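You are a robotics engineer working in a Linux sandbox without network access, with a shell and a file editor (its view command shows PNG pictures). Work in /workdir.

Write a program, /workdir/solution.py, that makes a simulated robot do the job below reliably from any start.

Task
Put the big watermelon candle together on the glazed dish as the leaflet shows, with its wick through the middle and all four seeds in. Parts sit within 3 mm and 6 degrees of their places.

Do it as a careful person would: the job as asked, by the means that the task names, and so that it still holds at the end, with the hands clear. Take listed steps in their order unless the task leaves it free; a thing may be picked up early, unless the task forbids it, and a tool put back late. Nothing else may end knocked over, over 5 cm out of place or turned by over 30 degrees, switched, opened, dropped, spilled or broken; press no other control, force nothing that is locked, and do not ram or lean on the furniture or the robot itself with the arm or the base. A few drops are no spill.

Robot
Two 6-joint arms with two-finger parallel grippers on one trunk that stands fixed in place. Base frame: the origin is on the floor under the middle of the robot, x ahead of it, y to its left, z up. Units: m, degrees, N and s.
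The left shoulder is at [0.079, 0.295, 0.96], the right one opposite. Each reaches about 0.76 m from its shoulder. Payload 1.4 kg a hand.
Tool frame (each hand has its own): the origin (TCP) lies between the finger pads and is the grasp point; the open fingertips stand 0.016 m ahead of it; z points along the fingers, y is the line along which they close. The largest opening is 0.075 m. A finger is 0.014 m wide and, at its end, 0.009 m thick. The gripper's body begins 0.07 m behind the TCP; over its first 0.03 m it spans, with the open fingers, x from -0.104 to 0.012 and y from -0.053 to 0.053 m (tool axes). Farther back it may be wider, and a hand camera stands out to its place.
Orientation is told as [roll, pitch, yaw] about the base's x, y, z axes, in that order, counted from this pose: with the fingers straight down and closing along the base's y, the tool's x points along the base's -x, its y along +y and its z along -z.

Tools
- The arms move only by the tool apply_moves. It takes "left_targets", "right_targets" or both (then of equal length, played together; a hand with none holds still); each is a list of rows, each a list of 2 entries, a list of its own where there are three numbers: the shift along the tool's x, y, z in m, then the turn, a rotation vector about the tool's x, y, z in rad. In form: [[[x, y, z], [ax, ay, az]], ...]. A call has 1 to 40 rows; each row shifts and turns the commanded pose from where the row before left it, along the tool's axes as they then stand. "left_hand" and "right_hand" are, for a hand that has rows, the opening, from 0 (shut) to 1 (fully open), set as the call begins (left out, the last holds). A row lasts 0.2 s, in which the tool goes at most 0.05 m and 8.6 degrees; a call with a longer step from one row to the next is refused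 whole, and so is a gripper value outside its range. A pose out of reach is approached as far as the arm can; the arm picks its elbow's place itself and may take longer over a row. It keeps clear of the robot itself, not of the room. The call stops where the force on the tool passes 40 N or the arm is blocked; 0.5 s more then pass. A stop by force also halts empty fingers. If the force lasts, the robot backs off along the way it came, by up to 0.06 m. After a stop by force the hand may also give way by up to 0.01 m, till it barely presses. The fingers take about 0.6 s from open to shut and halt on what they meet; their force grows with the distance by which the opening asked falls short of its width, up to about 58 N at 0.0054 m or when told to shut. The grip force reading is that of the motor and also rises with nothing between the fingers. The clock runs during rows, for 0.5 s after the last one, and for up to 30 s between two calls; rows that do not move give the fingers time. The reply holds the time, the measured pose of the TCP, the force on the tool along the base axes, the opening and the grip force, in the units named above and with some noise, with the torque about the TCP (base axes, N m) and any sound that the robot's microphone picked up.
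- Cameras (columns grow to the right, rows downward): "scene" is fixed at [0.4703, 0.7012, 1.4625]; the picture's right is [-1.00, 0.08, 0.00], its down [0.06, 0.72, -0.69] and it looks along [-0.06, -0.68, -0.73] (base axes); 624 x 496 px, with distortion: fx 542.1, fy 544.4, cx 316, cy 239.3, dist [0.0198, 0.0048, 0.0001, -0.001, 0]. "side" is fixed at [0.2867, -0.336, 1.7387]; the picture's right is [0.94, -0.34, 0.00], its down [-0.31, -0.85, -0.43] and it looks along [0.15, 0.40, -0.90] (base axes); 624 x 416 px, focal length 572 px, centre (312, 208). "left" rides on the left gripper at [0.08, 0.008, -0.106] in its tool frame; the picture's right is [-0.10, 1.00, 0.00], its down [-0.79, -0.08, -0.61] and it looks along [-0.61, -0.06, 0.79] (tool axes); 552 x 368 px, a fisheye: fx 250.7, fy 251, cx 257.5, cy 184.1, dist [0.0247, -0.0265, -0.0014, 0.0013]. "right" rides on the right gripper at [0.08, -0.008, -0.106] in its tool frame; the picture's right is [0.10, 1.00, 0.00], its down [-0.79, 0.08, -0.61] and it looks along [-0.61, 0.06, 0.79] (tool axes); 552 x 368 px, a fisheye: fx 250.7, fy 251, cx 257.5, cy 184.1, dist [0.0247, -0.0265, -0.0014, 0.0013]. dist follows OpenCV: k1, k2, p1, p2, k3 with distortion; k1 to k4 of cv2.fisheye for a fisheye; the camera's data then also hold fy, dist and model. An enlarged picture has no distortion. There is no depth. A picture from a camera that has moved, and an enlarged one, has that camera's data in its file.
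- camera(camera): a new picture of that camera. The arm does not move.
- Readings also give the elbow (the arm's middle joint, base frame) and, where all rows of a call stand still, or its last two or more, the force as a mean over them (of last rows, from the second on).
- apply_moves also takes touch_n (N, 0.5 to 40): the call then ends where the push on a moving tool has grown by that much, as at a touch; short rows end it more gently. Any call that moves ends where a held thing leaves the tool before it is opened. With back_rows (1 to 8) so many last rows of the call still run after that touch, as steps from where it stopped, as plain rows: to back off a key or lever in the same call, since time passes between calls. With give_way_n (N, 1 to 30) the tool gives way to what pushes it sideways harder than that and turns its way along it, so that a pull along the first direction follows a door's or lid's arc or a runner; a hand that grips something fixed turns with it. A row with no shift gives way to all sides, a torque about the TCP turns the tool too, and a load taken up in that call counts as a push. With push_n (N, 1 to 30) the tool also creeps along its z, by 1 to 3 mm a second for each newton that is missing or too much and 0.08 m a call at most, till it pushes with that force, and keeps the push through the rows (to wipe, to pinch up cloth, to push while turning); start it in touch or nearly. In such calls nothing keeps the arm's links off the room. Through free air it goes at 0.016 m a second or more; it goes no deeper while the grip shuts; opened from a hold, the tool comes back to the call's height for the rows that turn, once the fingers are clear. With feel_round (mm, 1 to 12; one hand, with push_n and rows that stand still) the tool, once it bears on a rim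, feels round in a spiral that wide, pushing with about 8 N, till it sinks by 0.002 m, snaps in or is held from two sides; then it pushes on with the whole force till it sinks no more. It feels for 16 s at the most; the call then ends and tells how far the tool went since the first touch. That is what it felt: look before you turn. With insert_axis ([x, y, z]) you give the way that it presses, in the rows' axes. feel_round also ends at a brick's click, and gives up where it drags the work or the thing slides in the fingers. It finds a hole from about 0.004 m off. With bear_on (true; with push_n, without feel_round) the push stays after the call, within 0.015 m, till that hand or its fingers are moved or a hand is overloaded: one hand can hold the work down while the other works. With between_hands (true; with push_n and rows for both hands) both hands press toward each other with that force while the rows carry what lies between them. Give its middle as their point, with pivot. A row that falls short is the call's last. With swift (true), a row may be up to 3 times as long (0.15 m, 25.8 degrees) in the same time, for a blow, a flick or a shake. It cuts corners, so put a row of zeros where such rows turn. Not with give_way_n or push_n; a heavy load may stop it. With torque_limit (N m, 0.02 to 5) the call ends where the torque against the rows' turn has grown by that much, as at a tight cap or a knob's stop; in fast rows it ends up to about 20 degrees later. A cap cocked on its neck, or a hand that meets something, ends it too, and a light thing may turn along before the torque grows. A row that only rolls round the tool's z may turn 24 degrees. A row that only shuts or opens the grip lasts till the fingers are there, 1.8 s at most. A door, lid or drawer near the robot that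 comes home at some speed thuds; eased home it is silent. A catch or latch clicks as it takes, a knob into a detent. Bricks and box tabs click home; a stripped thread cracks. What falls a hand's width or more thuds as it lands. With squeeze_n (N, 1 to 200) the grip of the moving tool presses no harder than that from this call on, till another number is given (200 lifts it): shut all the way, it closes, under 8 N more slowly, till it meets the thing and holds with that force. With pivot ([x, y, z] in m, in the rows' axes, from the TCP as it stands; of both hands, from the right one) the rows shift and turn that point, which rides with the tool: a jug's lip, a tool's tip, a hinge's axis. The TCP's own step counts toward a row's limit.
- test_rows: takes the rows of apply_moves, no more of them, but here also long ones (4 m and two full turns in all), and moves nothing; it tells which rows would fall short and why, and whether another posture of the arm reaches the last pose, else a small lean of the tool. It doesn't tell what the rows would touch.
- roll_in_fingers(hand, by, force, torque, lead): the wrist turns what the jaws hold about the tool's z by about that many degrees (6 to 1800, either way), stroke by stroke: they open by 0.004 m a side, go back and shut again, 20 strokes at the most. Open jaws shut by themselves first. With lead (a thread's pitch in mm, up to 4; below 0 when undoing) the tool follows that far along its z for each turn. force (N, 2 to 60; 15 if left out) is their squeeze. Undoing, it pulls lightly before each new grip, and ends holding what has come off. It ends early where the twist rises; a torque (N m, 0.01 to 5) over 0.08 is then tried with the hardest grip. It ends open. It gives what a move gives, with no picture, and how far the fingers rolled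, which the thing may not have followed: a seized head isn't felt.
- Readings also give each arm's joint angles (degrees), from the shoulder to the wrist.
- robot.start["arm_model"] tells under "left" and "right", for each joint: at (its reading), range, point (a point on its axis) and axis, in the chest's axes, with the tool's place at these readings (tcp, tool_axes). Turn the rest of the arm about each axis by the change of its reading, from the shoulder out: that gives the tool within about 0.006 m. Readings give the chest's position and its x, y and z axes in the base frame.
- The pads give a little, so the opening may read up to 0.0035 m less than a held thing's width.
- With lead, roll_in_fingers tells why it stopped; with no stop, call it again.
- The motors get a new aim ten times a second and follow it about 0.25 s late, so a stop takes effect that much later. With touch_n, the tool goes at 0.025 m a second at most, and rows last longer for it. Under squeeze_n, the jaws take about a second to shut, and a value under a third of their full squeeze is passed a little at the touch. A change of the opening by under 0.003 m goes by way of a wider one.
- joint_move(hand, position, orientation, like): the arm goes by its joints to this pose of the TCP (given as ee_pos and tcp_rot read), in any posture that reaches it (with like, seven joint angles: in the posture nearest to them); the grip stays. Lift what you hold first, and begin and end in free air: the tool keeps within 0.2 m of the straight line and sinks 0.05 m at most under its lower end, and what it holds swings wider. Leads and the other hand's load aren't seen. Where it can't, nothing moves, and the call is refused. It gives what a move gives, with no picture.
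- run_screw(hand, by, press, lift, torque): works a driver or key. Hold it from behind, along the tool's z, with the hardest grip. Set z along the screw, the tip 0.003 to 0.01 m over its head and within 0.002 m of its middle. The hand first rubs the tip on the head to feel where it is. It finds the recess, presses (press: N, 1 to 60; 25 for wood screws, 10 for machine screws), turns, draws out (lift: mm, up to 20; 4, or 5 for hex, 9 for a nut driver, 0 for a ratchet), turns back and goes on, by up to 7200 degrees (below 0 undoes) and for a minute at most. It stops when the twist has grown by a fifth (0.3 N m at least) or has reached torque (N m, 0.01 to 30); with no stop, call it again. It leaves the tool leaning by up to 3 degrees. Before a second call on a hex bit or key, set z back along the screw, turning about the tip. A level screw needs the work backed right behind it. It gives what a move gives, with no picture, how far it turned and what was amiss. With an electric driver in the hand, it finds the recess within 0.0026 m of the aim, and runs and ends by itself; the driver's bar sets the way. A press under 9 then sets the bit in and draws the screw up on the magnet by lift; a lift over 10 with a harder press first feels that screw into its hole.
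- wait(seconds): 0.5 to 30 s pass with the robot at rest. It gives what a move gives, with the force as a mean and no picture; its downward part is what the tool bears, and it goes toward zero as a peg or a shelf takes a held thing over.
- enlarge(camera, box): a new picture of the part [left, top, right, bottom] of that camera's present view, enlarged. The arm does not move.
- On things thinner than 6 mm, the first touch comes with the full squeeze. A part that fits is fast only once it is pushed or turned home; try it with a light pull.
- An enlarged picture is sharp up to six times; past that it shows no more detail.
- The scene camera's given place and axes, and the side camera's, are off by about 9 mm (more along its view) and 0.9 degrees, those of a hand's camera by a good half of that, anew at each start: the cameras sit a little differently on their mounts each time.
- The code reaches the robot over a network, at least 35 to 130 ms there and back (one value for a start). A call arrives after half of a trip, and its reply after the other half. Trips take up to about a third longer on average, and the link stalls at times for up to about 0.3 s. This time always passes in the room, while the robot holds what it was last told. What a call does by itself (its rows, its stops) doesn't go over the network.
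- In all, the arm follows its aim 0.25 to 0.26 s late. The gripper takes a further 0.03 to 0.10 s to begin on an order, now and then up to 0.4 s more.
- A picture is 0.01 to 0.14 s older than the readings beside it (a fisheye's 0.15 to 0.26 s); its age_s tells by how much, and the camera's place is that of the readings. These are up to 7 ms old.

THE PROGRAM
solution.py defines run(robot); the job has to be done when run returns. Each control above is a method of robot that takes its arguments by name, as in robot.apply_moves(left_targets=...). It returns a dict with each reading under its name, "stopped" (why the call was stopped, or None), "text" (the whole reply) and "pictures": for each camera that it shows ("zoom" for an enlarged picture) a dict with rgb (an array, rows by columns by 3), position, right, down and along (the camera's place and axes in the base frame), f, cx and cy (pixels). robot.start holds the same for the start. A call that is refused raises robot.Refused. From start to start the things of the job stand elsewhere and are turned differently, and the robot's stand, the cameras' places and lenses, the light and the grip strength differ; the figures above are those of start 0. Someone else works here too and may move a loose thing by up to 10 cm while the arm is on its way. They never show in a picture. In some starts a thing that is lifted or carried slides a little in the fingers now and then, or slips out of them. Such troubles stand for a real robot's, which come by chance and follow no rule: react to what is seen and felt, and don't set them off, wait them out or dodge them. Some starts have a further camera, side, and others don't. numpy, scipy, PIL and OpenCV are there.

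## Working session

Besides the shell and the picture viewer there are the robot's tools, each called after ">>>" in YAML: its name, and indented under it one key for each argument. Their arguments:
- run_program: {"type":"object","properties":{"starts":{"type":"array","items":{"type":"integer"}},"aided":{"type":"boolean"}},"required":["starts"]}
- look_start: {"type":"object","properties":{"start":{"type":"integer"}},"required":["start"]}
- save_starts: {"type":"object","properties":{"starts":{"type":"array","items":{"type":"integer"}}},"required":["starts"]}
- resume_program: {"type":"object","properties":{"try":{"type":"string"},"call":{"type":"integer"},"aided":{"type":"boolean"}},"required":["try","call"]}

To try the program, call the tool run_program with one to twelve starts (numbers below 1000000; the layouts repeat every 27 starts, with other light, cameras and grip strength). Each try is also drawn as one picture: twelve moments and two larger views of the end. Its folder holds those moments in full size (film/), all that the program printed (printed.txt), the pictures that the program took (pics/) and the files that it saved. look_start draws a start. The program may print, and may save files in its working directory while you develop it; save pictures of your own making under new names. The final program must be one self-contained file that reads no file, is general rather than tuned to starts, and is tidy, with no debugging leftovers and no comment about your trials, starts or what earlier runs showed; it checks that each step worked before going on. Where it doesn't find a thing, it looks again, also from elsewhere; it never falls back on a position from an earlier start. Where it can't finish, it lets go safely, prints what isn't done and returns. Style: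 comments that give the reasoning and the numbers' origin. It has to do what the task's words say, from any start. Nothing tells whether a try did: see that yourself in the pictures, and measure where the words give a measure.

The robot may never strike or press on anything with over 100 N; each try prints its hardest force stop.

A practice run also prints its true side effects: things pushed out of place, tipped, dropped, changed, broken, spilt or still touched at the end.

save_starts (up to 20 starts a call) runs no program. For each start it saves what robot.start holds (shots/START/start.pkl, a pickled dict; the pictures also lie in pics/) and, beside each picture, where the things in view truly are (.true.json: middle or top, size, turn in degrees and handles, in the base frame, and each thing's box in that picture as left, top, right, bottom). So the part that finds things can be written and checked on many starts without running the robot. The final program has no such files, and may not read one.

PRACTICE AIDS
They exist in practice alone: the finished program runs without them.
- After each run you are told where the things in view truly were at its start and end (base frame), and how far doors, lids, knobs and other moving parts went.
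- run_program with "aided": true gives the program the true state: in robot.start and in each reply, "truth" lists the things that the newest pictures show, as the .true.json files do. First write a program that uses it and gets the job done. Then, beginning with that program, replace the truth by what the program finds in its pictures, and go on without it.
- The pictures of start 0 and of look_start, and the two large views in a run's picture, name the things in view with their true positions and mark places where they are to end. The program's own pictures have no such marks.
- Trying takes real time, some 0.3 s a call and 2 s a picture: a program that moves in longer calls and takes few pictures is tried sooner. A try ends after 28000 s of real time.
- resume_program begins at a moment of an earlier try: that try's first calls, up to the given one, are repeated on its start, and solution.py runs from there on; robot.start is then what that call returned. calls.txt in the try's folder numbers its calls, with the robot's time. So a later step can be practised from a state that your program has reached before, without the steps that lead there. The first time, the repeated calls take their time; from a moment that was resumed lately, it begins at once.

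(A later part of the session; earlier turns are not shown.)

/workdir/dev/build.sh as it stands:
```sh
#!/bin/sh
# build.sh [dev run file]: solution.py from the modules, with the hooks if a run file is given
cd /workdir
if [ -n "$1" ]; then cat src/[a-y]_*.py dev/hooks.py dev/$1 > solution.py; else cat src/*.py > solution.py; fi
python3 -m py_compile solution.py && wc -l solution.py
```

```bash
cd /workdir; cat src/j_job.py src/z_run.py; cat dev/hooks.py dev/run_dev.py
```

```text
# ---------------------------------------------------------------------------------------------
# The job
# ---------------------------------------------------------------------------------------------

# Poses from which the left hand looks; the right hand's are their mirror images.
OVERLOOK = [(0.33, 0.17, 0.95, -25), (0.30, 0.10, 0.97, 0), (0.36, 0.14, 0.97, -60)]
# From the dish: x, y, the height, the heading and the pitch. They turn every joint well, as the
# calibration needs, and see each place from several sides.
SURVEY = [(-0.09, 0.14, 0.95, -25, 5), (-0.03, 0.10, 0.90, 0, 0), (-0.01, 0.03, 0.87, -95, 12),
          (0.09, 0.06, 0.88, -20, 25), (0.0, 0.06, 0.87, 40, 18), (0.06, 0.26, 0.88, 0, 20),
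          (0.03, 0.27, 0.87, 75, 5), (-0.05, 0.30, 0.89, -65, 10), (-0.05, 0.27, 0.90, 0, -5)]
# The leaflet's steps after the dish, which is there already, and what each part goes on.
ORDER = [RIND, PITH, WICK, HEART] + [SEED] * 4
BASES = {RIND: DISH, PITH: RIND, WICK: PITH, HEART: PITH, SEED: HEART}


def pockets_of(heart):
    """The four seeds' poses, each with its tip toward the wick."""
    return [heart.pose @ spin("z", k * math.pi / 2) @ shift(HEART.POCKET_RADIUS, 0, SEED.seat)
            @ spin("z", math.pi) for k in range(4)]


class Job:
    def __init__(self, robot):
        self.robot = robot
        self.arms = [Arm(robot, hand) for hand in SIDE]
        for arm in self.arms:
            arm.take_aim()
            arm.open_to(MAX_OPENING)
            arm.glide(arm.joints(PARKING[arm.hand]))
        self.room = Room(self.find_board())
        self.eyes = Eyes(self.room)
        self.hands = Hands(self.room, self.arms, self.eyes)
        self.leads = {}     # for each shape, further places where it may have been spotted
        self.vain_searches = collections.Counter()
        self.upset = False  # whether the last step failed halfway
        self.inspected = False  # whether the finished candle has had its last look

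    def find_board(self):
        """The board's middle, by the dish on it, seen from high over anything on the table."""
        for (x, y, z, heading), arm in itertools.product(OVERLOOK, self.arms):
            side = SIDE[arm.hand]
            arm.glide(arm.joints(shift(x, side * y, z) @ tool_turn(side * heading * DEG, 5 * DEG)))
            picture = arm.look()
            dish = spot_dish(picture)
            if dish is not None:
                room = Room(np.array([dish[0], dish[1], BOARD_TOP]) - DISH_ON_BOARD)
                Eyes(room).find_grey(arm, picture)
                if Eyes(room).take_bearings(arm, picture, arm.links):
                    # The shoulder's seeming shift is the board's; the calibration starts anew.
                    board = room.board - np.append(arm.calibration.errors[6:8], 0)
                    arm.calibration = Calibration(arm.hand, arm.calibration.mount)
                    return board
            arm.glide(arm.joints(PARKING[arm.hand]))
        raise Trouble("the dish and its board are not to be seen")

    def survey_poses(self, arm):
        side, planner = SIDE[arm.hand], Planner(self.room, self.arms)
        for x, y, z, heading, pitch in SURVEY:
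            place = self.room.board + DISH_ON_BOARD + [x, side * y, z - BOARD_TOP]
            inward = unit((arm_root(arm.hand) - place) * [1, 1, 0])
            for pull, more in sorted(itertools.product(np.arange(0, 0.2, 0.01), (0, 8, 16)),
                                     key=lambda pair: pair[0] + 0.004 * pair[1]):
                tool = shift(*place + pull * inward) @ tool_turn(side * heading * DEG, (pitch + more) * DEG)
                if planner.joint_strain(arm, tool) < 2 and planner.clearance(arm, tool, MAX_OPENING) > 0.04:
                    yield tool
                    break

    def survey(self):
        """Calibrates both arms; gives wide pictures of everything on the table."""
        pictures = []
        for arm in self.arms:
            waiting, mounted = [], bool(arm.calibration.sights)
            arm.open_to(MAX_OPENING)
            for tool in self.survey_poses(arm):
                self.hands.go(arm, tool)
                if not mounted:
                    self.eyes.find_grey(arm, arm.look())
                    mounted = self.eyes.find_mount(arm)
                    if not mounted:
                        continue
                waiting.append((arm.look(), arm.links))
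                if self.eyes.take_bearings(arm, *waiting[-1]):
                    pictures.append(waiting.pop()[0])
            pictures += [picture for picture, links in waiting
                         if self.eyes.take_bearings(arm, picture, links)]
            if len(arm.calibration.sights) < 5:
                raise Trouble(f"the {arm.hand} camera does not make out the board")
        return pictures

    # Finding the parts

    def parts_of(self, shape):
        return [part for part in self.room.parts if part.shape is shape]

    def take_stock(self):
        """Spots the parts, the big ones first, as they hide the small ones."""
        pictures = self.survey()
        for shape in (RIND, HEART, PITH):
            self.leads[shape] = candidates(self.room, pictures, shape)
            for pose in self.leads[shape]:
                part = Part(shape, pose)
                whole = [each for each in pictures if each.sees(each.pixels(part.solid)).mean() > 0.9]
                whole.sort(key=lambda picture: length(picture.eye - part.middle))
                if any(self.eyes.recognise(part, picture) for picture in whole[:3]):
                    self.room.parts.append(part)
                    break
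        self.eyes.find_leaflet(pictures)
        for shape in (SEED, WICK):
            self.leads[shape] = candidates(self.room, pictures, shape)
            for _ in range(min(len(self.leads[shape]), ORDER.count(shape))):
                self.room.parts.append(Part(shape, self.leads[shape].pop(0)))

    def examine(self, part):
        """Looks closely at a part that is only spotted, if need be from a second side."""
        for arm in self.hands.views(part.middle, 0.055 + part.shape.radius + part.shape.height / 4, 2):
            self.hands.look(arm)
            if self.eyes.recognise(part, arm.zoom(part.solid, 8 * MM + 0.3 * part.shape.radius)):
                part.lost = False
                return True
        return False

    def _leads(self, shape, lost):
        """Where to look for a part: round where it was lost, then ever more widely."""
        if lost is not None:
            place = lost.middle * [1, 1, 0] + BOARD_TOP * UP
            pictures = [self.hands.look(arm) for arm in self.hands.views(place, 0.15, 4)]
            near = [pose for pose in candidates(self.room, pictures, shape)
                    if length(pose[:3, 3] - place) < 0.25]
            yield from near[:3]
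        leads, self.leads[shape] = self.leads[shape], []
        yield from leads[:3]
        yield from candidates(self.room, self.survey(), shape)[:4]

    def search(self, shape, lost=None):
        """Finds a part of this shape that is not on the map."""
        for pose in self._leads(shape, lost):
            part = Part(shape, pose)
            self.room.parts.append(part)
            try:
                found = self.examine(part)
            finally:
                self.room.parts.remove(part)
            if found:
                self.room.parts.append(part)
                break
        else:
            self.vain_searches[shape] += 1
        self.room.parts = [each for each in self.room.parts if each is not lost]
        if self.vain_searches[shape] == 3:
            raise NotFound(f"the {shape.name} is not to be found")

    def bring_map_up_to_date(self, shape):
        """Sees to it that all parts are on the map, and that the loose ones of this shape are measured.

        A part that is not found holds up the work only when it is needed, as it may be hidden
        behind another till then.
        """
        for _ in range(12):
            lost = [part for part in self.room.parts if part.lost]
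            loose = [part for part in self.parts_of(shape) if part.base is None]
            missing = [each for each in ORDER if len(self.parts_of(each)) < ORDER.count(each)
                       and (not self.vain_searches[each] or each is shape and not loose)]
            unchecked = [part for part in loose if not part.checked]
            if lost:
                self.search(lost[0].shape, lost[0])
            elif missing:
                self.search(missing[0])
            elif unchecked:
                part = min(unchecked, key=lambda part: length(part.middle - self.busy_arm().tool[:3, 3]))
                part.lost = not self.examine(part)
            else:
                return
        raise Trouble("the parts are not where they are seen")

    # Building

    def busy_arm(self):
        return min(self.arms, key=is_parked)

    def goals(self, shape, base):
        """A function that lists the (pose, cost) places on the base for a part at some pose."""
        # It goes on the dish's axis as far as its play allows (2.2 mm for the rind, 1.3 mm for
        # the others), so that the small misses don't add up.
        inward = gap(base.pose, self.room.dish.pose)[:3] * [1, 1, 0]
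        seat = shift(*carry(base.pose, [0, 0, shape.seat]) + unit(inward) * min(length(inward), 0.8 * MM))

        def cost(yaw):
            # A hand turns by 90 degrees either way, so pockets in line with an arm are best filled.
            return (shape is HEART) * sum(
                math.sin(2 * (yaw - bearing(seat[:3, 3] - arm_root(hand)))) ** 2 for hand in SIDE)

        return lambda pose: [(seat @ spin("z", yaw), cost(yaw)) for yaw in bearing(pose[:, 0]) + HEADINGS]

    def next_seed(self, heart, rise):
        """The seed and pocket to begin with, so that all pairs together are easiest."""
        seeds = self.parts_of(SEED)
        pockets = [pocket for pocket in pockets_of(heart) if all(
            length(gap(pocket, seed.pose)[:3]) > 0.01 for seed in seeds if seed.base)]
        costs = {}
        for seed in (seed for seed in seeds if seed.base is None):
            planner = Planner(self.room, self.arms, seed)
            costs[seed] = [planner.finish(seed.pose, lambda _, pocket=pocket: [(pocket, 0)], rise)[0]
                           for pocket in pockets]
        pairings = [list(zip(costs, order)) for order in itertools.permutations(range(len(pockets)))]
        pairs = min(pairings, key=lambda pairs: sum(min(costs[seed][k], 15) for seed, k in pairs))
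        seed, k = min(pairs, key=lambda pair: min(costs[pair[0]][pair[1]], 15)
                      + 20 * length(pair[0].middle - self.busy_arm().tool[:3, 3]))
        return seed, lambda _: [(pockets[k], 0)]

    def move_one(self, shape, base):
        """Moves a loose part of the shape onto the base, or to a place on the way there."""
        in_the_way = [base] + (self.parts_of(WICK) if shape is HEART else [])
        rise = max(part.top for part in in_the_way) - base.pose[2, 3] - shape.seat + 10 * MM
        if shape is SEED:
            part, goals = self.next_seed(base, rise)
        else:
            part, goals = self.parts_of(shape)[0], self.goals(shape, base)
        hold, end, final = Planner(self.room, self.arms, part).transfer(goals, rise)
        self.hands.take(part, hold)
        if final:
            self.hands.put(hold.arm, end, rise, base)
            for wick in in_the_way[1:]:  # it should now stand out of the heart's hole
                wick.pose = shift(*gap(wick.pose, part.pose)[:2]) @ wick.pose
            self.check_seats([part] + in_the_way[1:], hold.arm)
        else:
            self.hands.put_down(hold.arm, end)

    def clear_away(self, part):
        """Takes a part out of the candle again and puts it on the board."""
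        hold, end, _ = Planner(self.room, self.arms, part).transfer(lambda _: [], HOVER)
        self.hands.take(part, hold)
        self.hands.put_down(hold.arm, end)

    # Checking

    def seat_of(self, part):
        """The pose that a part in the candle should have."""
        base = part.base
        if part.shape is SEED:
            return min(pockets_of(base), key=lambda pocket: length(gap(pocket, part.pose)[:3]))
        return shift(*carry(base.pose, [0, 0, part.shape.seat])) @ spin("z", bearing(part.pose[:, 0]))

    def is_off(self, part, pose):
        """The task allows 3 mm and 6 degrees; the measure is good to a sixth of that."""
        off = gap(self.seat_of(part), pose)
        if part.shape is WICK:
            return length(off[:2]) > 5 * MM  # the heart's funnel takes in nearly twice that
        if part.shape is SEED:
            return length(off[:2]) > 2.6 * MM or abs(off[5]) > 5 * DEG
        return length(off[:2]) > 2.8 * MM  # more than its play, so it has caught on something

    def check_seats(self, parts, *arms):
        """Measures parts in the candle: with the arms that are over it, then from other sides."""
        poor = {part: [] for part in parts}
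        others = self.hands.views(parts[0].middle, 0.1, 3, *(arm.camera for arm in arms))
        for view, arm in enumerate(itertools.chain(arms, others)):
            if view >= len(arms):
                self.hands.look(arm)
            frames = [part.base if part.shape is SEED else self.room.dish for part in poor]
            picture = arm.zoom(np.vstack([part.solid for part in [*poor, *frames]]), 3 * MM)
            for part in list(poor):
                fit = self.eyes.seated_fit(part, picture)
                print(" ", part.shape.name, fit and (f"{fit.support:.2f}", gap(self.seat_of(part), fit.pose) / spread_of(1, 1, 1)))
                if fit and self.is_off(part, fit.pose):
                    poor[part].append(fit)
                elif fit:
                    self.room.move(part, fit.pose)
                    part.checked = True
                    del poor[part]
            if not poor:
                return
        for part, fits in poor.items():
            part.base, part.lost, part.checked = None, not fits, True
            if fits:
                part.pose = max(fits, key=support_of).pose
        raise Trouble("not in place: " + ", ".join(part.shape.name for part in poor))

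    def doubt_the_top(self):
        """Has the uppermost parts of the candle checked anew."""
        for part in self.placed():
            part.checked &= any(other.base is part for other in self.room.parts)

    def recover(self):
        """After a step has failed: nothing in the fingers, and these clear of everything."""
        for arm in self.arms:
            arm.take_aim()
            if not is_parked(arm):
                arm.mishaps.append(arm.tool)
            if arm.held:
                self.hands.put_down(arm, Planner(self.room, self.arms, arm.held).aside(arm))
            elif not is_parked(arm):
                near = [top for x, y, radius, top in self.room.posts()
                        if length(arm.tool[:2, 3] - [x, y]) < radius + 0.05]
                self.hands.withdraw(arm, max(near, default=BOARD_TOP))

    # The whole

    def placed(self):
        return sorted((part for part in self.room.parts if part.base),
                      key=lambda part: ORDER.index(part.shape))

    def to_do(self):
        placed = collections.Counter(part.shape for part in self.placed())
        return list((collections.Counter(ORDER) - placed).elements())

    def finish_off(self):
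        """The seeds push the candle about as they go in, and the parts' plays add up to over 3 mm."""
        heart = self.parts_of(HEART)[0]
        for _ in range(4):
            self.check_seats([heart])
            if length(gap(self.room.dish.pose, heart.pose)[:2]) < 1.5 * MM:
                break
            self.hands.centre(heart)
        self.doubt_the_top()  # a later seed's fingers may also have met an earlier one

    def advance(self):
        """Does what is next; tells whether there was anything left to do."""
        if self.upset:
            self.recover()
            self.upset = False
        placed, to_do = self.placed(), self.to_do()
        if not to_do and not self.inspected:
            self.finish_off()
        self.inspected = not to_do
        unchecked = [part for part in placed if not part.checked]
        if unchecked:
            self.check_seats(unchecked)
        elif to_do and placed and ORDER.index(placed[-1].shape) > ORDER.index(to_do[0]):
            self.clear_away(placed[-1])
        elif to_do:
            self.bring_map_up_to_date(to_do[0])
            self.move_one(to_do[0], self.parts_of(BASES[to_do[0]])[0])
        return bool(unchecked or to_do)

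    def build(self):
        """Works till the candle is done, or till twelve steps in a row have brought it no further."""
        fewest, steps = len(ORDER), 0
        while steps < 12:
            try:
                if not self.advance():
                    return
            except NotFound:
                raise
            except Trouble as trouble:
                print(trouble)
                self.upset = True
                if any(length((arm.tool[:3, 3] - self.room.dish.middle)[:2]) < 0.12 for arm in self.arms):
                    self.doubt_the_top()
            left = len(self.to_do())
            fewest, steps = min(fewest, left), steps + 1 if left >= fewest else 0
        raise Trouble("the steps keep failing")

    def leave(self):
        """Lets go safely of whatever is held, and takes the hands clear."""
        for _ in range(3):
            try:
                if self.upset:
                    self.recover()
                for arm in self.arms:
                    self.hands.park(arm)
                return
            except Trouble as trouble:
                print(trouble)
                self.upset = True


def run(robot):
    job = None
    try:
        job = Job(robot)
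        job.take_stock()
        job.build()
    except Trouble as trouble:
        print(f"Giving up, as {trouble}.")
    if job:
        job.leave()
    to_do = job.to_do() if job else ORDER
    print("Not in the candle: " + ", ".join(shape.name for shape in to_do) if to_do
          else "The candle is put together.")

# ---- development hooks ----
import pickle, time, sys, traceback
np.set_printoptions(precision=1, suppress=True, linewidth=200)
FITS = []; CALLS = [0]; TRUTH = {}
class Spy:
    def __init__(s, r): SPY.append(s); s.r = r; s.start = r.start; s.Refused = r.Refused; s.log = open("calls.log", "w")
    def __getattr__(s, name):
        def f(**kw):
            CALLS[0] += 1; out = getattr(s.r, name)(**kw)
            if out.get("truth") and out.get("pictures"): TRUTH["now"] = out["truth"]; TRUTH.setdefault("all", []).extend(out["truth"])
            h = "left" if "left_targets" in kw else "right"
            s.log.write(f"{CALLS[0]} {name} {sys._getframe(1).f_code.co_name}<{'<'.join(x.name for x in traceback.extract_stack()[-3:-8:-1])} " + (f"{h} n={len(kw[h + '_targets'])} t={out['time']} p={out[h + '_ee_pos']} F={out[h + '_force']} w={out[h + '_gripper_width']} g={out[h + '_grip_force']} {out['stopped'] or ''} {out.get('sound') or out.get('sounds') or ''}" if name == "apply_moves" else "") + "\n"); s.log.flush()
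            return out
        return f
def overlay(pic, items, text):
    im = np.clip(pic.colours[..., ::-1] * 125, 0, 255).astype(np.uint8).copy()
    im[(cv2.dilate(pic.hidden, np.ones((3, 3))) > 0) & (pic.hidden == 0)] = (0, 200, 200)
    for edges, pose, col in items:
        for e in edges(carry(inverse(pose), pic.eye)):
            if len(e.points):
                uv = pic.pixels(carry(pose, e.points))
                for u in uv[pic.sees(uv)]: im[max(0, int(u[1] - .5)):int(u[1] + 1.5), max(0, int(u[0] - .5)):int(u[0] + 1.5)] = col
    cv2.putText(im, text, (4, 16), 0, .5, (0, 0, 0), 3); cv2.putText(im, text, (4, 16), 0, .5, (255, 255, 255), 1); return im
_fit_init = Fit.__init__
FL = open("fits.log", "w")
def _spy_fit(self, pictures, edges, guess, spread, reach):
    _fit_init(self, pictures, edges, guess, spread, reach)
    st = [x.name for x in traceback.extract_stack()[-2:-8:-1] if x.name != "fit_again"]; fr = sys._getframe(1).f_locals; name = fr["shape"].name if "shape" in fr else ""
    FITS.append(1); tag = f"{CALLS[0]:04d}_{len(FITS):04d}_{name}_{st[1]}"
    FL.write(f"{tag} {st[2]} sup {self.support:.2f} n {self.seen} moved {gap(guess, self.pose) / spread_of(1, 1, 1)} at {self.pose[:3, 3] / MM}\n"); FL.flush()
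    if name and not QUIET[0] and st[1] != "_best_guess":
        cv2.imwrite(f"fit_{tag}.jpg", overlay(pictures[-1], [(edges, guess, (255, 200, 0)), (edges, self.pose, (255, 0, 255))], f"{tag} {self.support:.2f}"))
        pickle.dump(dict(pics=[pack(p) for p in pictures], guess=guess, spread=spread, reach=reach, pose=self.pose, name=name, truth=TRUTH.get("now")), open(f"fit_{tag}.pkl", "wb"))
QUIET = [False]
def pack(p): return dict(p.__dict__, colours=cv2.imencode(".png", np.clip(p.colours * 100 + .5, 0, 255).astype(np.uint8))[1], hidden=cv2.imencode(".png", p.hidden)[1], burnt=cv2.imencode(".png", p.burnt)[1])
Fit.__init__ = _spy_fit
_recognise = Eyes.recognise
def _spy_recognise(self, part, picture):
    guess = part.pose; ok = _recognise(self, part, picture); tag = f"{CALLS[0]:04d}_{len(FITS):04d}_{part.shape.name}_recognise"
    cv2.imwrite(f"fit_{tag}.jpg", overlay(picture, [(part.shape.edges, guess, (255, 200, 0)), (part.shape.edges, part.pose, (255, 0, 255))], f"{tag} {ok} {tilt_of(part.pose) / DEG:.0f}"))
    pickle.dump(dict(pics=[pack(picture)], guess=guess, pose=part.pose, name=part.shape.name, truth=TRUTH.get("now"), ok=ok), open(f"fit_{tag}.pkl", "wb")); return ok
Eyes.recognise = _spy_recognise
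_seed_shift = Eyes.seed_shift
def _spy_shift(seed, picture):
    d = _seed_shift(seed, picture); tag = f"{CALLS[0]:04d}_{len(FITS):04d}_seed_shift"; pose = seed.pose if d is None else shift(*d) @ seed.pose
    text = "none" if d is None else f"{-np.sign(d[2]) * length(d) / MM:.1f}"; FL.write(f"{tag} {text}\n")
    cv2.imwrite(f"fit_{tag}.jpg", overlay(picture, [(SEED.edges, seed.pose, (255, 200, 0)), (SEED.edges, pose, (255, 0, 255))], f"{tag} {text}"))
    pickle.dump(dict(pics=[pack(picture)], guess=seed.pose, pose=pose, name="seed", truth=TRUTH.get("now")), open(f"fit_{tag}.pkl", "wb")); return d
Eyes.seed_shift = staticmethod(_spy_shift)
_land = Arm._land
LANDS = []
def _spy_land(self, commands, start, end, learning):
    q0, leads = self.q, self.leads.copy(); _land(self, commands, start, end, learning)
    LANDS.append(dict(call=CALLS[0], hand=self.hand, q0=q0, start=start, end=end, q=self.q, leads=leads, learning=max(learning), held=self.held and self.held.shape.name))
    SPY[0].log.write("     turn " + " ".join(f"{a / DEG:5.1f}" for a in end - start) + " miss " + " ".join(f"{a / DEG:5.2f}" for a in self.q - end) + f" mm {gap(tool_at(self.hand, end), tool_at(self.hand, self.q))[:3] / MM}\n")
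Arm._land = _spy_land
SPY = []
def guarded(f):
    def run(robot):
        try: f(robot)
        except Exception as e:
            print("EXC", repr(e), "at call", CALLS[0], "<".join(f"{x.name}:{x.lineno}" for x in traceback.extract_tb(e.__traceback__)[::-1][:6]))
        pickle.dump(LANDS, open("lands.pkl", "wb"))
    return run
import io
class _P(pickle.Pickler):
    def persistent_id(s, o):
        if isinstance(o, Spy): return "robot"
        if isinstance(o, (Shape, type)):
            for k, v in globals().items():
                if v is o and k[0] != "_" and (isinstance(o, Shape) or o.__module__ == Shape.__module__): return k
class _U(pickle.Unpickler):
    def persistent_load(s, k): return SPY[0] if k == "robot" else globals()[k]
def checkpoint(job, tag=""):
    with open(f"ck_{CALLS[0]:04d}{tag}.pkl", "wb") as f: _P(f).dump((job, CALLS[0], TRUTH.get("now")))
def restore(path):
    job, CALLS[0], TRUTH["now"] = _U(open(path, "rb")).load(); return job
RESUME = None
_move_one = Job.move_one
def _spy_move(self, shape, base):
    SPY[0].log.write(f"== move {shape.name}\n"); return _move_one(self, shape, base)
Job.move_one = _spy_move
_advance = Job.advance
def _spy_advance(self): checkpoint(self); return _advance(self)
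Job.advance = _spy_advance
_survey = Job.survey
def _spy_survey(self):
    pictures = _survey(self)
    if not os.path.exists("survey.pkl"): pickle.dump(dict(pics=[pack(p) for p in pictures], board=self.room.board, truth=TRUTH.get("all")), open("survey.pkl", "wb"))
    return pictures
Job.survey = _spy_survey
_print = print
def print(*a):
    text = " ".join(map(str, a)); SPY[0].log.write("== " + text + "\n"); SPY[0].log.flush()
    if not text.startswith(" "): _print(CALLS[0], *a)
_drop = Arm.drop
def _spy_drop(self):
    part = _drop(self); print("DROP", part.shape.name, "from dish", (part.pose[:3, 3] - JOB[0].room.dish.pose[:3, 3]) / MM, "in", "<".join(x.name for x in traceback.extract_stack()[-5:-10:-1])); return part
Arm.drop = _spy_drop
JOB = []
def verdict(robot):
    T = robot.camera(camera="scene").get("truth") or []
    dish = [t for t in T if "dish" in t["name"]]
    if not dish: return
    c = np.array(dish[0]["centre"]); out = []; heart = [t for t in T if "heart" in t["name"]]
    for t in T:
        n = [k for k in ("rind", "pith", "wick", "heart", "seed") if k in t["name"]]
        if not n: continue
        z = dict(rind=.771, pith=.780, wick=.796, heart=.789, seed=.817)[n[0]]; d = (np.array(t["centre"]) - c)[:2]; yaw = ""
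        if n[0] == "seed" and heart:
            k = round((bearing(d) / DEG - heart[0]["yaw"] - 45) / 90) * 90 + heart[0]["yaw"] + 45
            d = d - .01835 * np.array([math.cos(k * DEG), math.sin(k * DEG)]); yaw = f" y{wrapped(t['yaw'] - k, 360):.0f}"
        out.append(f"{n[0]} {length(d) / MM:.1f} z{(t['centre'][2] - z) / MM:.0f} t{t['tilt']}{yaw}")
    print("TRUE", " | ".join(out))
import os
@guarded
def run(robot):
    robot = Spy(robot)
    if RESUME: job = restore(RESUME); JOB.append(job)
    else: job = Job(robot); JOB.append(job); job.take_stock()
    try: job.build()
    except Trouble as trouble: print("GIVE UP", trouble)
    job.leave(); print("left:", [shape.name for shape in job.to_do()]); verdict(robot)
```

```bash
cd /workdir; sh dev/build.sh run_dev.py; grep -n "^RESUME" solution.py; df -h /workdir | tail -1; du -sh runs
```

```text
2673 solution.py
2628:RESUME = None
/dev/vda        252G  3.6G   78G   5% /
1.9G	runs
```

>>> run_program:
  starts: [2,0,4,22]
  aided: true

```text
start 2: the program ran to its end; ended at 868 s after 366 calls; force stops 0; side effects: none; picture: runs/028_start2/film.png
truly, at the start (base frame, m): wax rind shell middle [0.603, 0.164, 0.761], turned 162.0 degrees; wax pith shell middle [0.443, 0.241, 0.763], turned -171.0 degrees; short wick middle [0.512, 0.04, 0.773], turned -111.0 degrees; wax melon heart middle [0.631, -0.139, 0.766], turned 7.0 degrees; wax seed middle [0.512, 0.107, 0.747], turned -100.0 degrees; wax seed middle [0.545, -0.268, 0.747], turned -75.0 degrees; wax seed middle [0.552, -0.3, 0.747], turned -41.0 degrees; wax seed middle [0.646, -0.332, 0.747], turned -105.0 degrees; glazed candle dish middle [0.485, -0.07, 0.749], turned -90.0 degrees; melon board middle [0.535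, -0.07, 0.737], turned -90.0 degrees
truly, at the end (base frame, m): wax rind shell middle [0.486, -0.07, 0.771], turned 75.0 degrees; wax pith shell middle [0.485, -0.07, 0.78], turned 73.0 degrees; short wick middle [0.484, -0.07, 0.796], turned -73.0 degrees; wax melon heart middle [0.485, -0.071, 0.789], turned 82.0 degrees; wax seed middle [0.473, -0.056, 0.817], turned 127.0 degrees; wax seed middle [0.47, -0.082, 0.817], turned -143.0 degrees; wax seed middle [0.495, -0.085, 0.817], turned -51.0 degrees; wax seed middle [0.498, -0.059, 0.817], turned 38.0 degrees
58 the rind is not where it was seen
365 left: []

start 0: the program ran to its end; ended at 975 s after 404 calls; force stops 0; side effects: none; picture: runs/028_start0/film.png
truly, at the start (base frame, m): wax rind shell middle [0.479, 0.235, 0.761], turned 13.0 degrees; wax pith shell middle [0.459, 0.373, 0.763], turned 87.0 degrees; short wick middle [0.399, 0.259, 0.773], turned -52.0 degrees; wax melon heart middle [0.67, -0.149, 0.766], turned 8.0 degrees; wax seed middle [0.611, -0.022, 0.747], turned 136.0 degrees; wax seed middle [0.544, -0.143, 0.747], turned 47.0 degrees; wax seed middle [0.529, -0.176, 0.747], turned -54.0 degrees; wax seed middle [0.553, -0.221, 0.747], turned -162.0 degrees; glazed candle dish middle [0.485, 0.08, 0.749], turned -90.0 degrees; melon board middle [0.535, 0.08, 0.737], turned -90.0 degrees
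truly, at the end (base frame, m): wax rind shell middle [0.485, 0.08, 0.771], turned -62.0 degrees; wax pith shell middle [0.485, 0.081, 0.78], turned -115.0 degrees; short wick middle [0.484, 0.081, 0.796], turned 67.0 degrees; wax melon heart middle [0.484, 0.081, 0.789], turned 8.0 degrees; wax seed middle [0.499, 0.07, 0.817], turned -35.0 degrees; wax seed middle [0.495, 0.096, 0.817], turned 55.0 degrees; wax seed middle [0.469, 0.092, 0.817], turned 145.0 degrees; wax seed middle [0.473, 0.066, 0.817], turned -127.0 degrees; glazed candle dish middle [0.485, 0.08, 0.749], turned -90.0 degrees
84 the pith is no longer where it was
403 left: []
404 TRUE rind 0.0 z0 t0 | pith 1.0 z0 t0 | wick 1.4 z0 t0 | heart 1.4 z0 t0 | seed 1.2 z0 t0 y2 | seed 1.7 z0 t0 y2 | seed 1.7 z0 t0 y2 | seed 1.2 z0 t0 y0

start 4: the program ran to its end; ended at 895 s after 383 calls; force stops 0; side effects: none; picture: runs/028_start4/film.png
truly, at the start (base frame, m): wax rind shell middle [0.539, 0.325, 0.761], turned -54.0 degrees; wax pith shell middle [0.368, 0.327, 0.763], turned 36.0 degrees; short wick middle [0.323, 0.229, 0.773], turned 36.0 degrees; wax melon heart middle [0.543, 0.181, 0.766], turned 119.0 degrees; wax seed middle [0.564, 0.116, 0.747], turned -78.0 degrees; wax seed middle [0.5, -0.028, 0.747], turned -173.0 degrees; wax seed middle [0.332, -0.149, 0.747], turned -127.0 degrees; wax seed middle [0.419, -0.217, 0.747], turned 6.0 degrees; glazed candle dish middle [0.385, 0.08, 0.749], turned -90.0 degrees; melon board middle [0.435, 0.08, 0.737], turned -90.0 degrees
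truly, at the end (base frame, m): wax rind shell middle [0.386, 0.078, 0.771], turned -54.0 degrees; wax pith shell middle [0.385, 0.079, 0.78], turned 39.0 degrees; short wick middle [0.385, 0.08, 0.796], turned 39.0 degrees; wax melon heart middle [0.385, 0.08, 0.789], turned -76.0 degrees; wax seed middle [0.395, 0.095, 0.817], turned 59.0 degrees; wax seed middle [0.376, 0.064, 0.817], turned -121.0 degrees; wax seed middle [0.401, 0.07, 0.817], turned -30.0 degrees; wax seed middle [0.37, 0.089, 0.817], turned 149.0 degrees; glazed candle dish middle [0.385, 0.08, 0.749], turned -90.0 degrees; melon board middle [0.435, 0.08, 0.737], turned -90.0 degrees
57 the rind is no longer where it was
216 the heart is not where it was seen
328 the left arm does not come to its aim
382 left: []
383 TRUE rind 2.2 z0 t0 | pith 1.0 z0 t0 | wick 0.0 z0 t0 | heart 0.0 z0 t0 | seed 0.9 z0 t0 y0 | seed 0.5 z0 t0 y0 | seed 0.6 z0 t0 y1 | seed 0.9 z0 t0 y0

start 22: the program ran to its end; ended at 1910 s after 732 calls; force stops 0; side effects: none; picture: runs/028_start22/film.png
truly, at the start (base frame, m): wax rind shell middle [0.577, 0.239, 0.761], turned 126.0 degrees; wax pith shell middle [0.39, 0.292, 0.763], turned 95.0 degrees; short wick middle [0.67, 0.081, 0.773], turned -11.0 degrees; wax melon heart middle [0.519, -0.397, 0.757], turned -137.0 degrees; wax seed middle [0.704, 0.147, 0.733], turned 91.0 degrees; wax seed middle [0.395, -0.088, 0.747], turned 117.0 degrees; wax seed middle [0.417, -0.148, 0.747], turned 145.0 degrees; wax seed middle [0.599, -0.282, 0.747], turned 71.0 degrees; glazed candle dish middle [0.485, 0.03, 0.749], turned -90.0 degrees; melon board middle [0.535, 0.03, 0.737], turned -90.0 degrees
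truly, at the end (base frame, m): wax rind shell middle [0.485, 0.03, 0.771], turned 127.0 degrees; wax pith shell middle [0.486, 0.03, 0.78], turned 156.0 degrees; short wick middle [0.486, 0.03, 0.796], turned -19.0 degrees; wax melon heart middle [0.486, 0.03, 0.789], turned -2.0 degrees; wax seed middle [0.411, -0.072, 0.742], turned 91.0 degrees; wax seed middle [0.472, 0.043, 0.817], turned 133.0 degrees; wax seed middle [0.473, 0.017, 0.817], turned -136.0 degrees; wax seed middle [0.498, 0.043, 0.819], turned 42.0 degrees
290 not in place: seed
402 the seed is not where it was seen
419 the seed is not where it was seen
440 the fingers shut to 0.1 mm on the seed
462 the fingers shut to 0.0 mm on the seed
481 the fingers shut to 0.1 mm on the seed
525 the seed is not where it was seen
542 the seed is not where it was seen
562 the fingers shut to 0.1 mm on the seed
605 the seed is not where it was seen
729 GIVE UP the steps keep failing
731 left: ['seed', 'seed']
```

```bash
cd /workdir/runs/028_start22; cat ../../dev/cl.sh; grep -n "^==" calls.log | head -80; ls | head -100 | tr '\n' ' '
```

```text
# cl.sh from to : short call log
awk -v a=$1 -v b=$2 '/^[0-9]/{n=$1} n>=a && n<=b' calls.log | sed -E 's/apply_moves _call<(_command<_land<_spy_land<)?//; s/<(mount|run|<module>)[^ ]*//; s/ t=[0-9.]+//; s/, /,/g; s/ +/ /g' | cut -c1-${3:-130}
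74:== move rind
115:==   short -1.3 [-0.9  0.5 -1.3  1.1  1.3 -0.3]
120:==   rind ('0.98', array([ 0.1, -0.4,  0. , -0. ,  0. , -0. ]))
121:== move pith
166:==   short 0.6 [-1.5 -0.7  0.6  1.2  2.   1. ]
171:==   pith ('0.91', array([-0.1, -0.7, -0. , -0.1,  0.1, -0. ]))
181:== move wick
224:==   short -1.0 [ 0.3 -0.1 -1.   0.8  1.   0.1]
229:==   wick None
235:==   wick ('0.70', array([ 0.2,  1. , -0. ,  0.1, -0.1, -0. ]))
236:== move heart
291:==   short 0.1 [-0.7 -0.4  0.1 -1.6  1.3  0.5]
296:==   heart ('0.84', array([-0.6, -0.5, -0. ,  0. ,  0. ,  0.3]))
297:==   wick ('0.93', array([-0.7, -0.4, -0. ,  0.2, -0.2,  0. ]))
327:== move seed
370:==   short 0.8 [-0.6  0.3  0.8  1.1  0.6 -0.8]
375:==   seed ('0.91', array([ 0.1, -0.1,  0. , -0. ,  0. , -0.8]))
376:== move seed
413:==   short 3.0 [-0.4 -0.3  3.  -1.1  1.6  0.4]
418:==   seed ('0.96', array([ 0.8,  0.9,  0. , -0. ,  0.1,  0.1]))
419:== move seed
458:==   short 3.0 [ 0.5  0.3  3.  -1.1 -0.1 -0.1]
463:==   seed None
471:==   seed None
476:==   seed None
484:==   seed None
485:== not in place: seed
493:==   wick ('1.00', array([-0.3,  1.1, -0. ,  0.1, -0.1,  0. ]))
494:==   seed ('0.94', array([ 0.7,  0.1, -0. ,  0.2, -0. , -0. ]))
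495:==   seed ('0.89', array([-0.2, -0.9,  0. , -0.1,  0.1,  0.8]))
636:== move seed
645:== the seed is not where it was seen
660:== move seed
669:== the seed is not where it was seen
684:== move seed
699:== the fingers shut to 0.1 mm on the seed
714:== move seed
731:== the fingers shut to 0.0 mm on the seed
742:== move seed
759:== the fingers shut to 0.1 mm on the seed
812:== move seed
821:== the seed is not where it was seen
836:== move seed
845:== the seed is not where it was seen
860:== move seed
873:== the fingers shut to 0.1 mm on the seed
924:== move seed
933:== the seed is not where it was seen
1082:== move seed
1118:== GIVE UP the steps keep failing
1123:== left: ['seed', 'seed']
calls.log calls.txt ck_0051.pkl ck_0078.pkl ck_0107.pkl ck_0145.pkl ck_0179.pkl ck_0226.pkl ck_0251.pkl ck_0290.pkl ck_0296.pkl ck_0402.pkl ck_0419.pkl ck_0440.pkl ck_0462.pkl ck_0481.pkl ck_0525.pkl ck_0542.pkl ck_0562.pkl ck_0605.pkl film film.png fit_0051_0040_rind_recognise.jpg fit_0051_0040_rind_recognise.pkl fit_0051_0041_heart_recognise.jpg fit_0051_0041_heart_recognise.pkl fit_0051_0042_pith_recognise.jpg fit_0051_0042_pith_recognise.pkl fit_0057_0044_dish_follow_dish.jpg fit_0057_0044_dish_follow_dish.pkl fit_0058_0046_rind__refit.jpg fit_0058_0046_rind__refit.pkl fit_0061_0047_rind__refit.jpg fit_0061_0047_rind__refit.pkl fit_0064_0048_rind__fit_held.jpg fit_0064_0048_rind__fit_held.pkl fit_0071_0049_rind__fit_held.jpg fit_0071_0049_rind__fit_held.pkl fit_0071_0050_dish__refit.jpg fit_0071_0050_dish__refit.pkl fit_0078_0051_dish_seated_fit.jpg fit_0078_0051_dish_seated_fit.pkl fit_0078_0052_rind_seated_fit.jpg fit_0078_0052_rind_seated_fit.pkl fit_0084_0053_dish_follow_dish.jpg fit_0084_0053_dish_follow_dish.pkl fit_0085_0055_pith__refit.jpg fit_0085_0055_pith__refit.pkl fit_0087_0056_pith__refit.jpg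 fit_0087_0056_pith__refit.pkl fit_0090_0057_pith__fit_held.jpg fit_0090_0057_pith__fit_held.pkl fit_0094_0058_pith__fit_held.jpg fit_0094_0058_pith__fit_held.pkl fit_0094_0059_rind__refit.jpg fit_0094_0059_rind__refit.pkl fit_0107_0060_dish_seated_fit.jpg fit_0107_0060_dish_seated_fit.pkl fit_0107_0061_rind_seated_fit.jpg fit_0107_0061_rind_seated_fit.pkl fit_0107_0062_pith_seated_fit.jpg fit_0107_0062_pith_seated_fit.pkl fit_0112_0063_dish_follow_dish.jpg fit_0112_0063_dish_follow_dish.pkl fit_0113_0066_wick_recognise.jpg fit_0113_0066_wick_recognise.pkl fit_0119_0067_dish_follow_dish.jpg fit_0119_0067_dish_follow_dish.pkl fit_0120_0069_wick__refit.jpg fit_0120_0069_wick__refit.pkl fit_0125_0070_wick__refit.jpg fit_0125_0070_wick__refit.pkl fit_0128_0071_wick__fit_held.jpg fit_0128_0071_wick__fit_held.pkl fit_0132_0072_wick__fit_held.jpg fit_0132_0072_wick__fit_held.pkl fit_0132_0073_pith__refit.jpg fit_0132_0073_pith__refit.pkl fit_0141_0074_dish_seated_fit.jpg fit_0141_0074_dish_seated_fit.pkl fit_0141_0075_pith_seated_fit.jpg fit_0141_0075_pith_seated_fit.pkl fit_0141_0076_wick_seated_fit.jpg fit_0141_0076_wick_seated_fit.pkl fit_0144_0077_dish_follow_dish.jpg fit_0144_0077_dish_follow_dish.pkl fit_0145_0079_dish_seated_fit.jpg fit_0145_0079_dish_seated_fit.pkl fit_0145_0080_pith_seated_fit.jpg fit_0145_0080_pith_seated_fit.pkl fit_0145_0081_wick_seated_fit.jpg fit_0145_0081_wick_seated_fit.pkl fit_0151_0082_dish_follow_dish.jpg fit_0151_0082_dish_follow_dish.pkl fit_0152_0084_heart__refit.jpg fit_0152_0084_heart__refit.pkl fit_0154_0085_heart__refit.jpg fit_0154_0085_heart__refit.pkl fit_0157_0086_heart__fit_held.jpg fit_0157_0086_heart__fit_held.pkl 
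```

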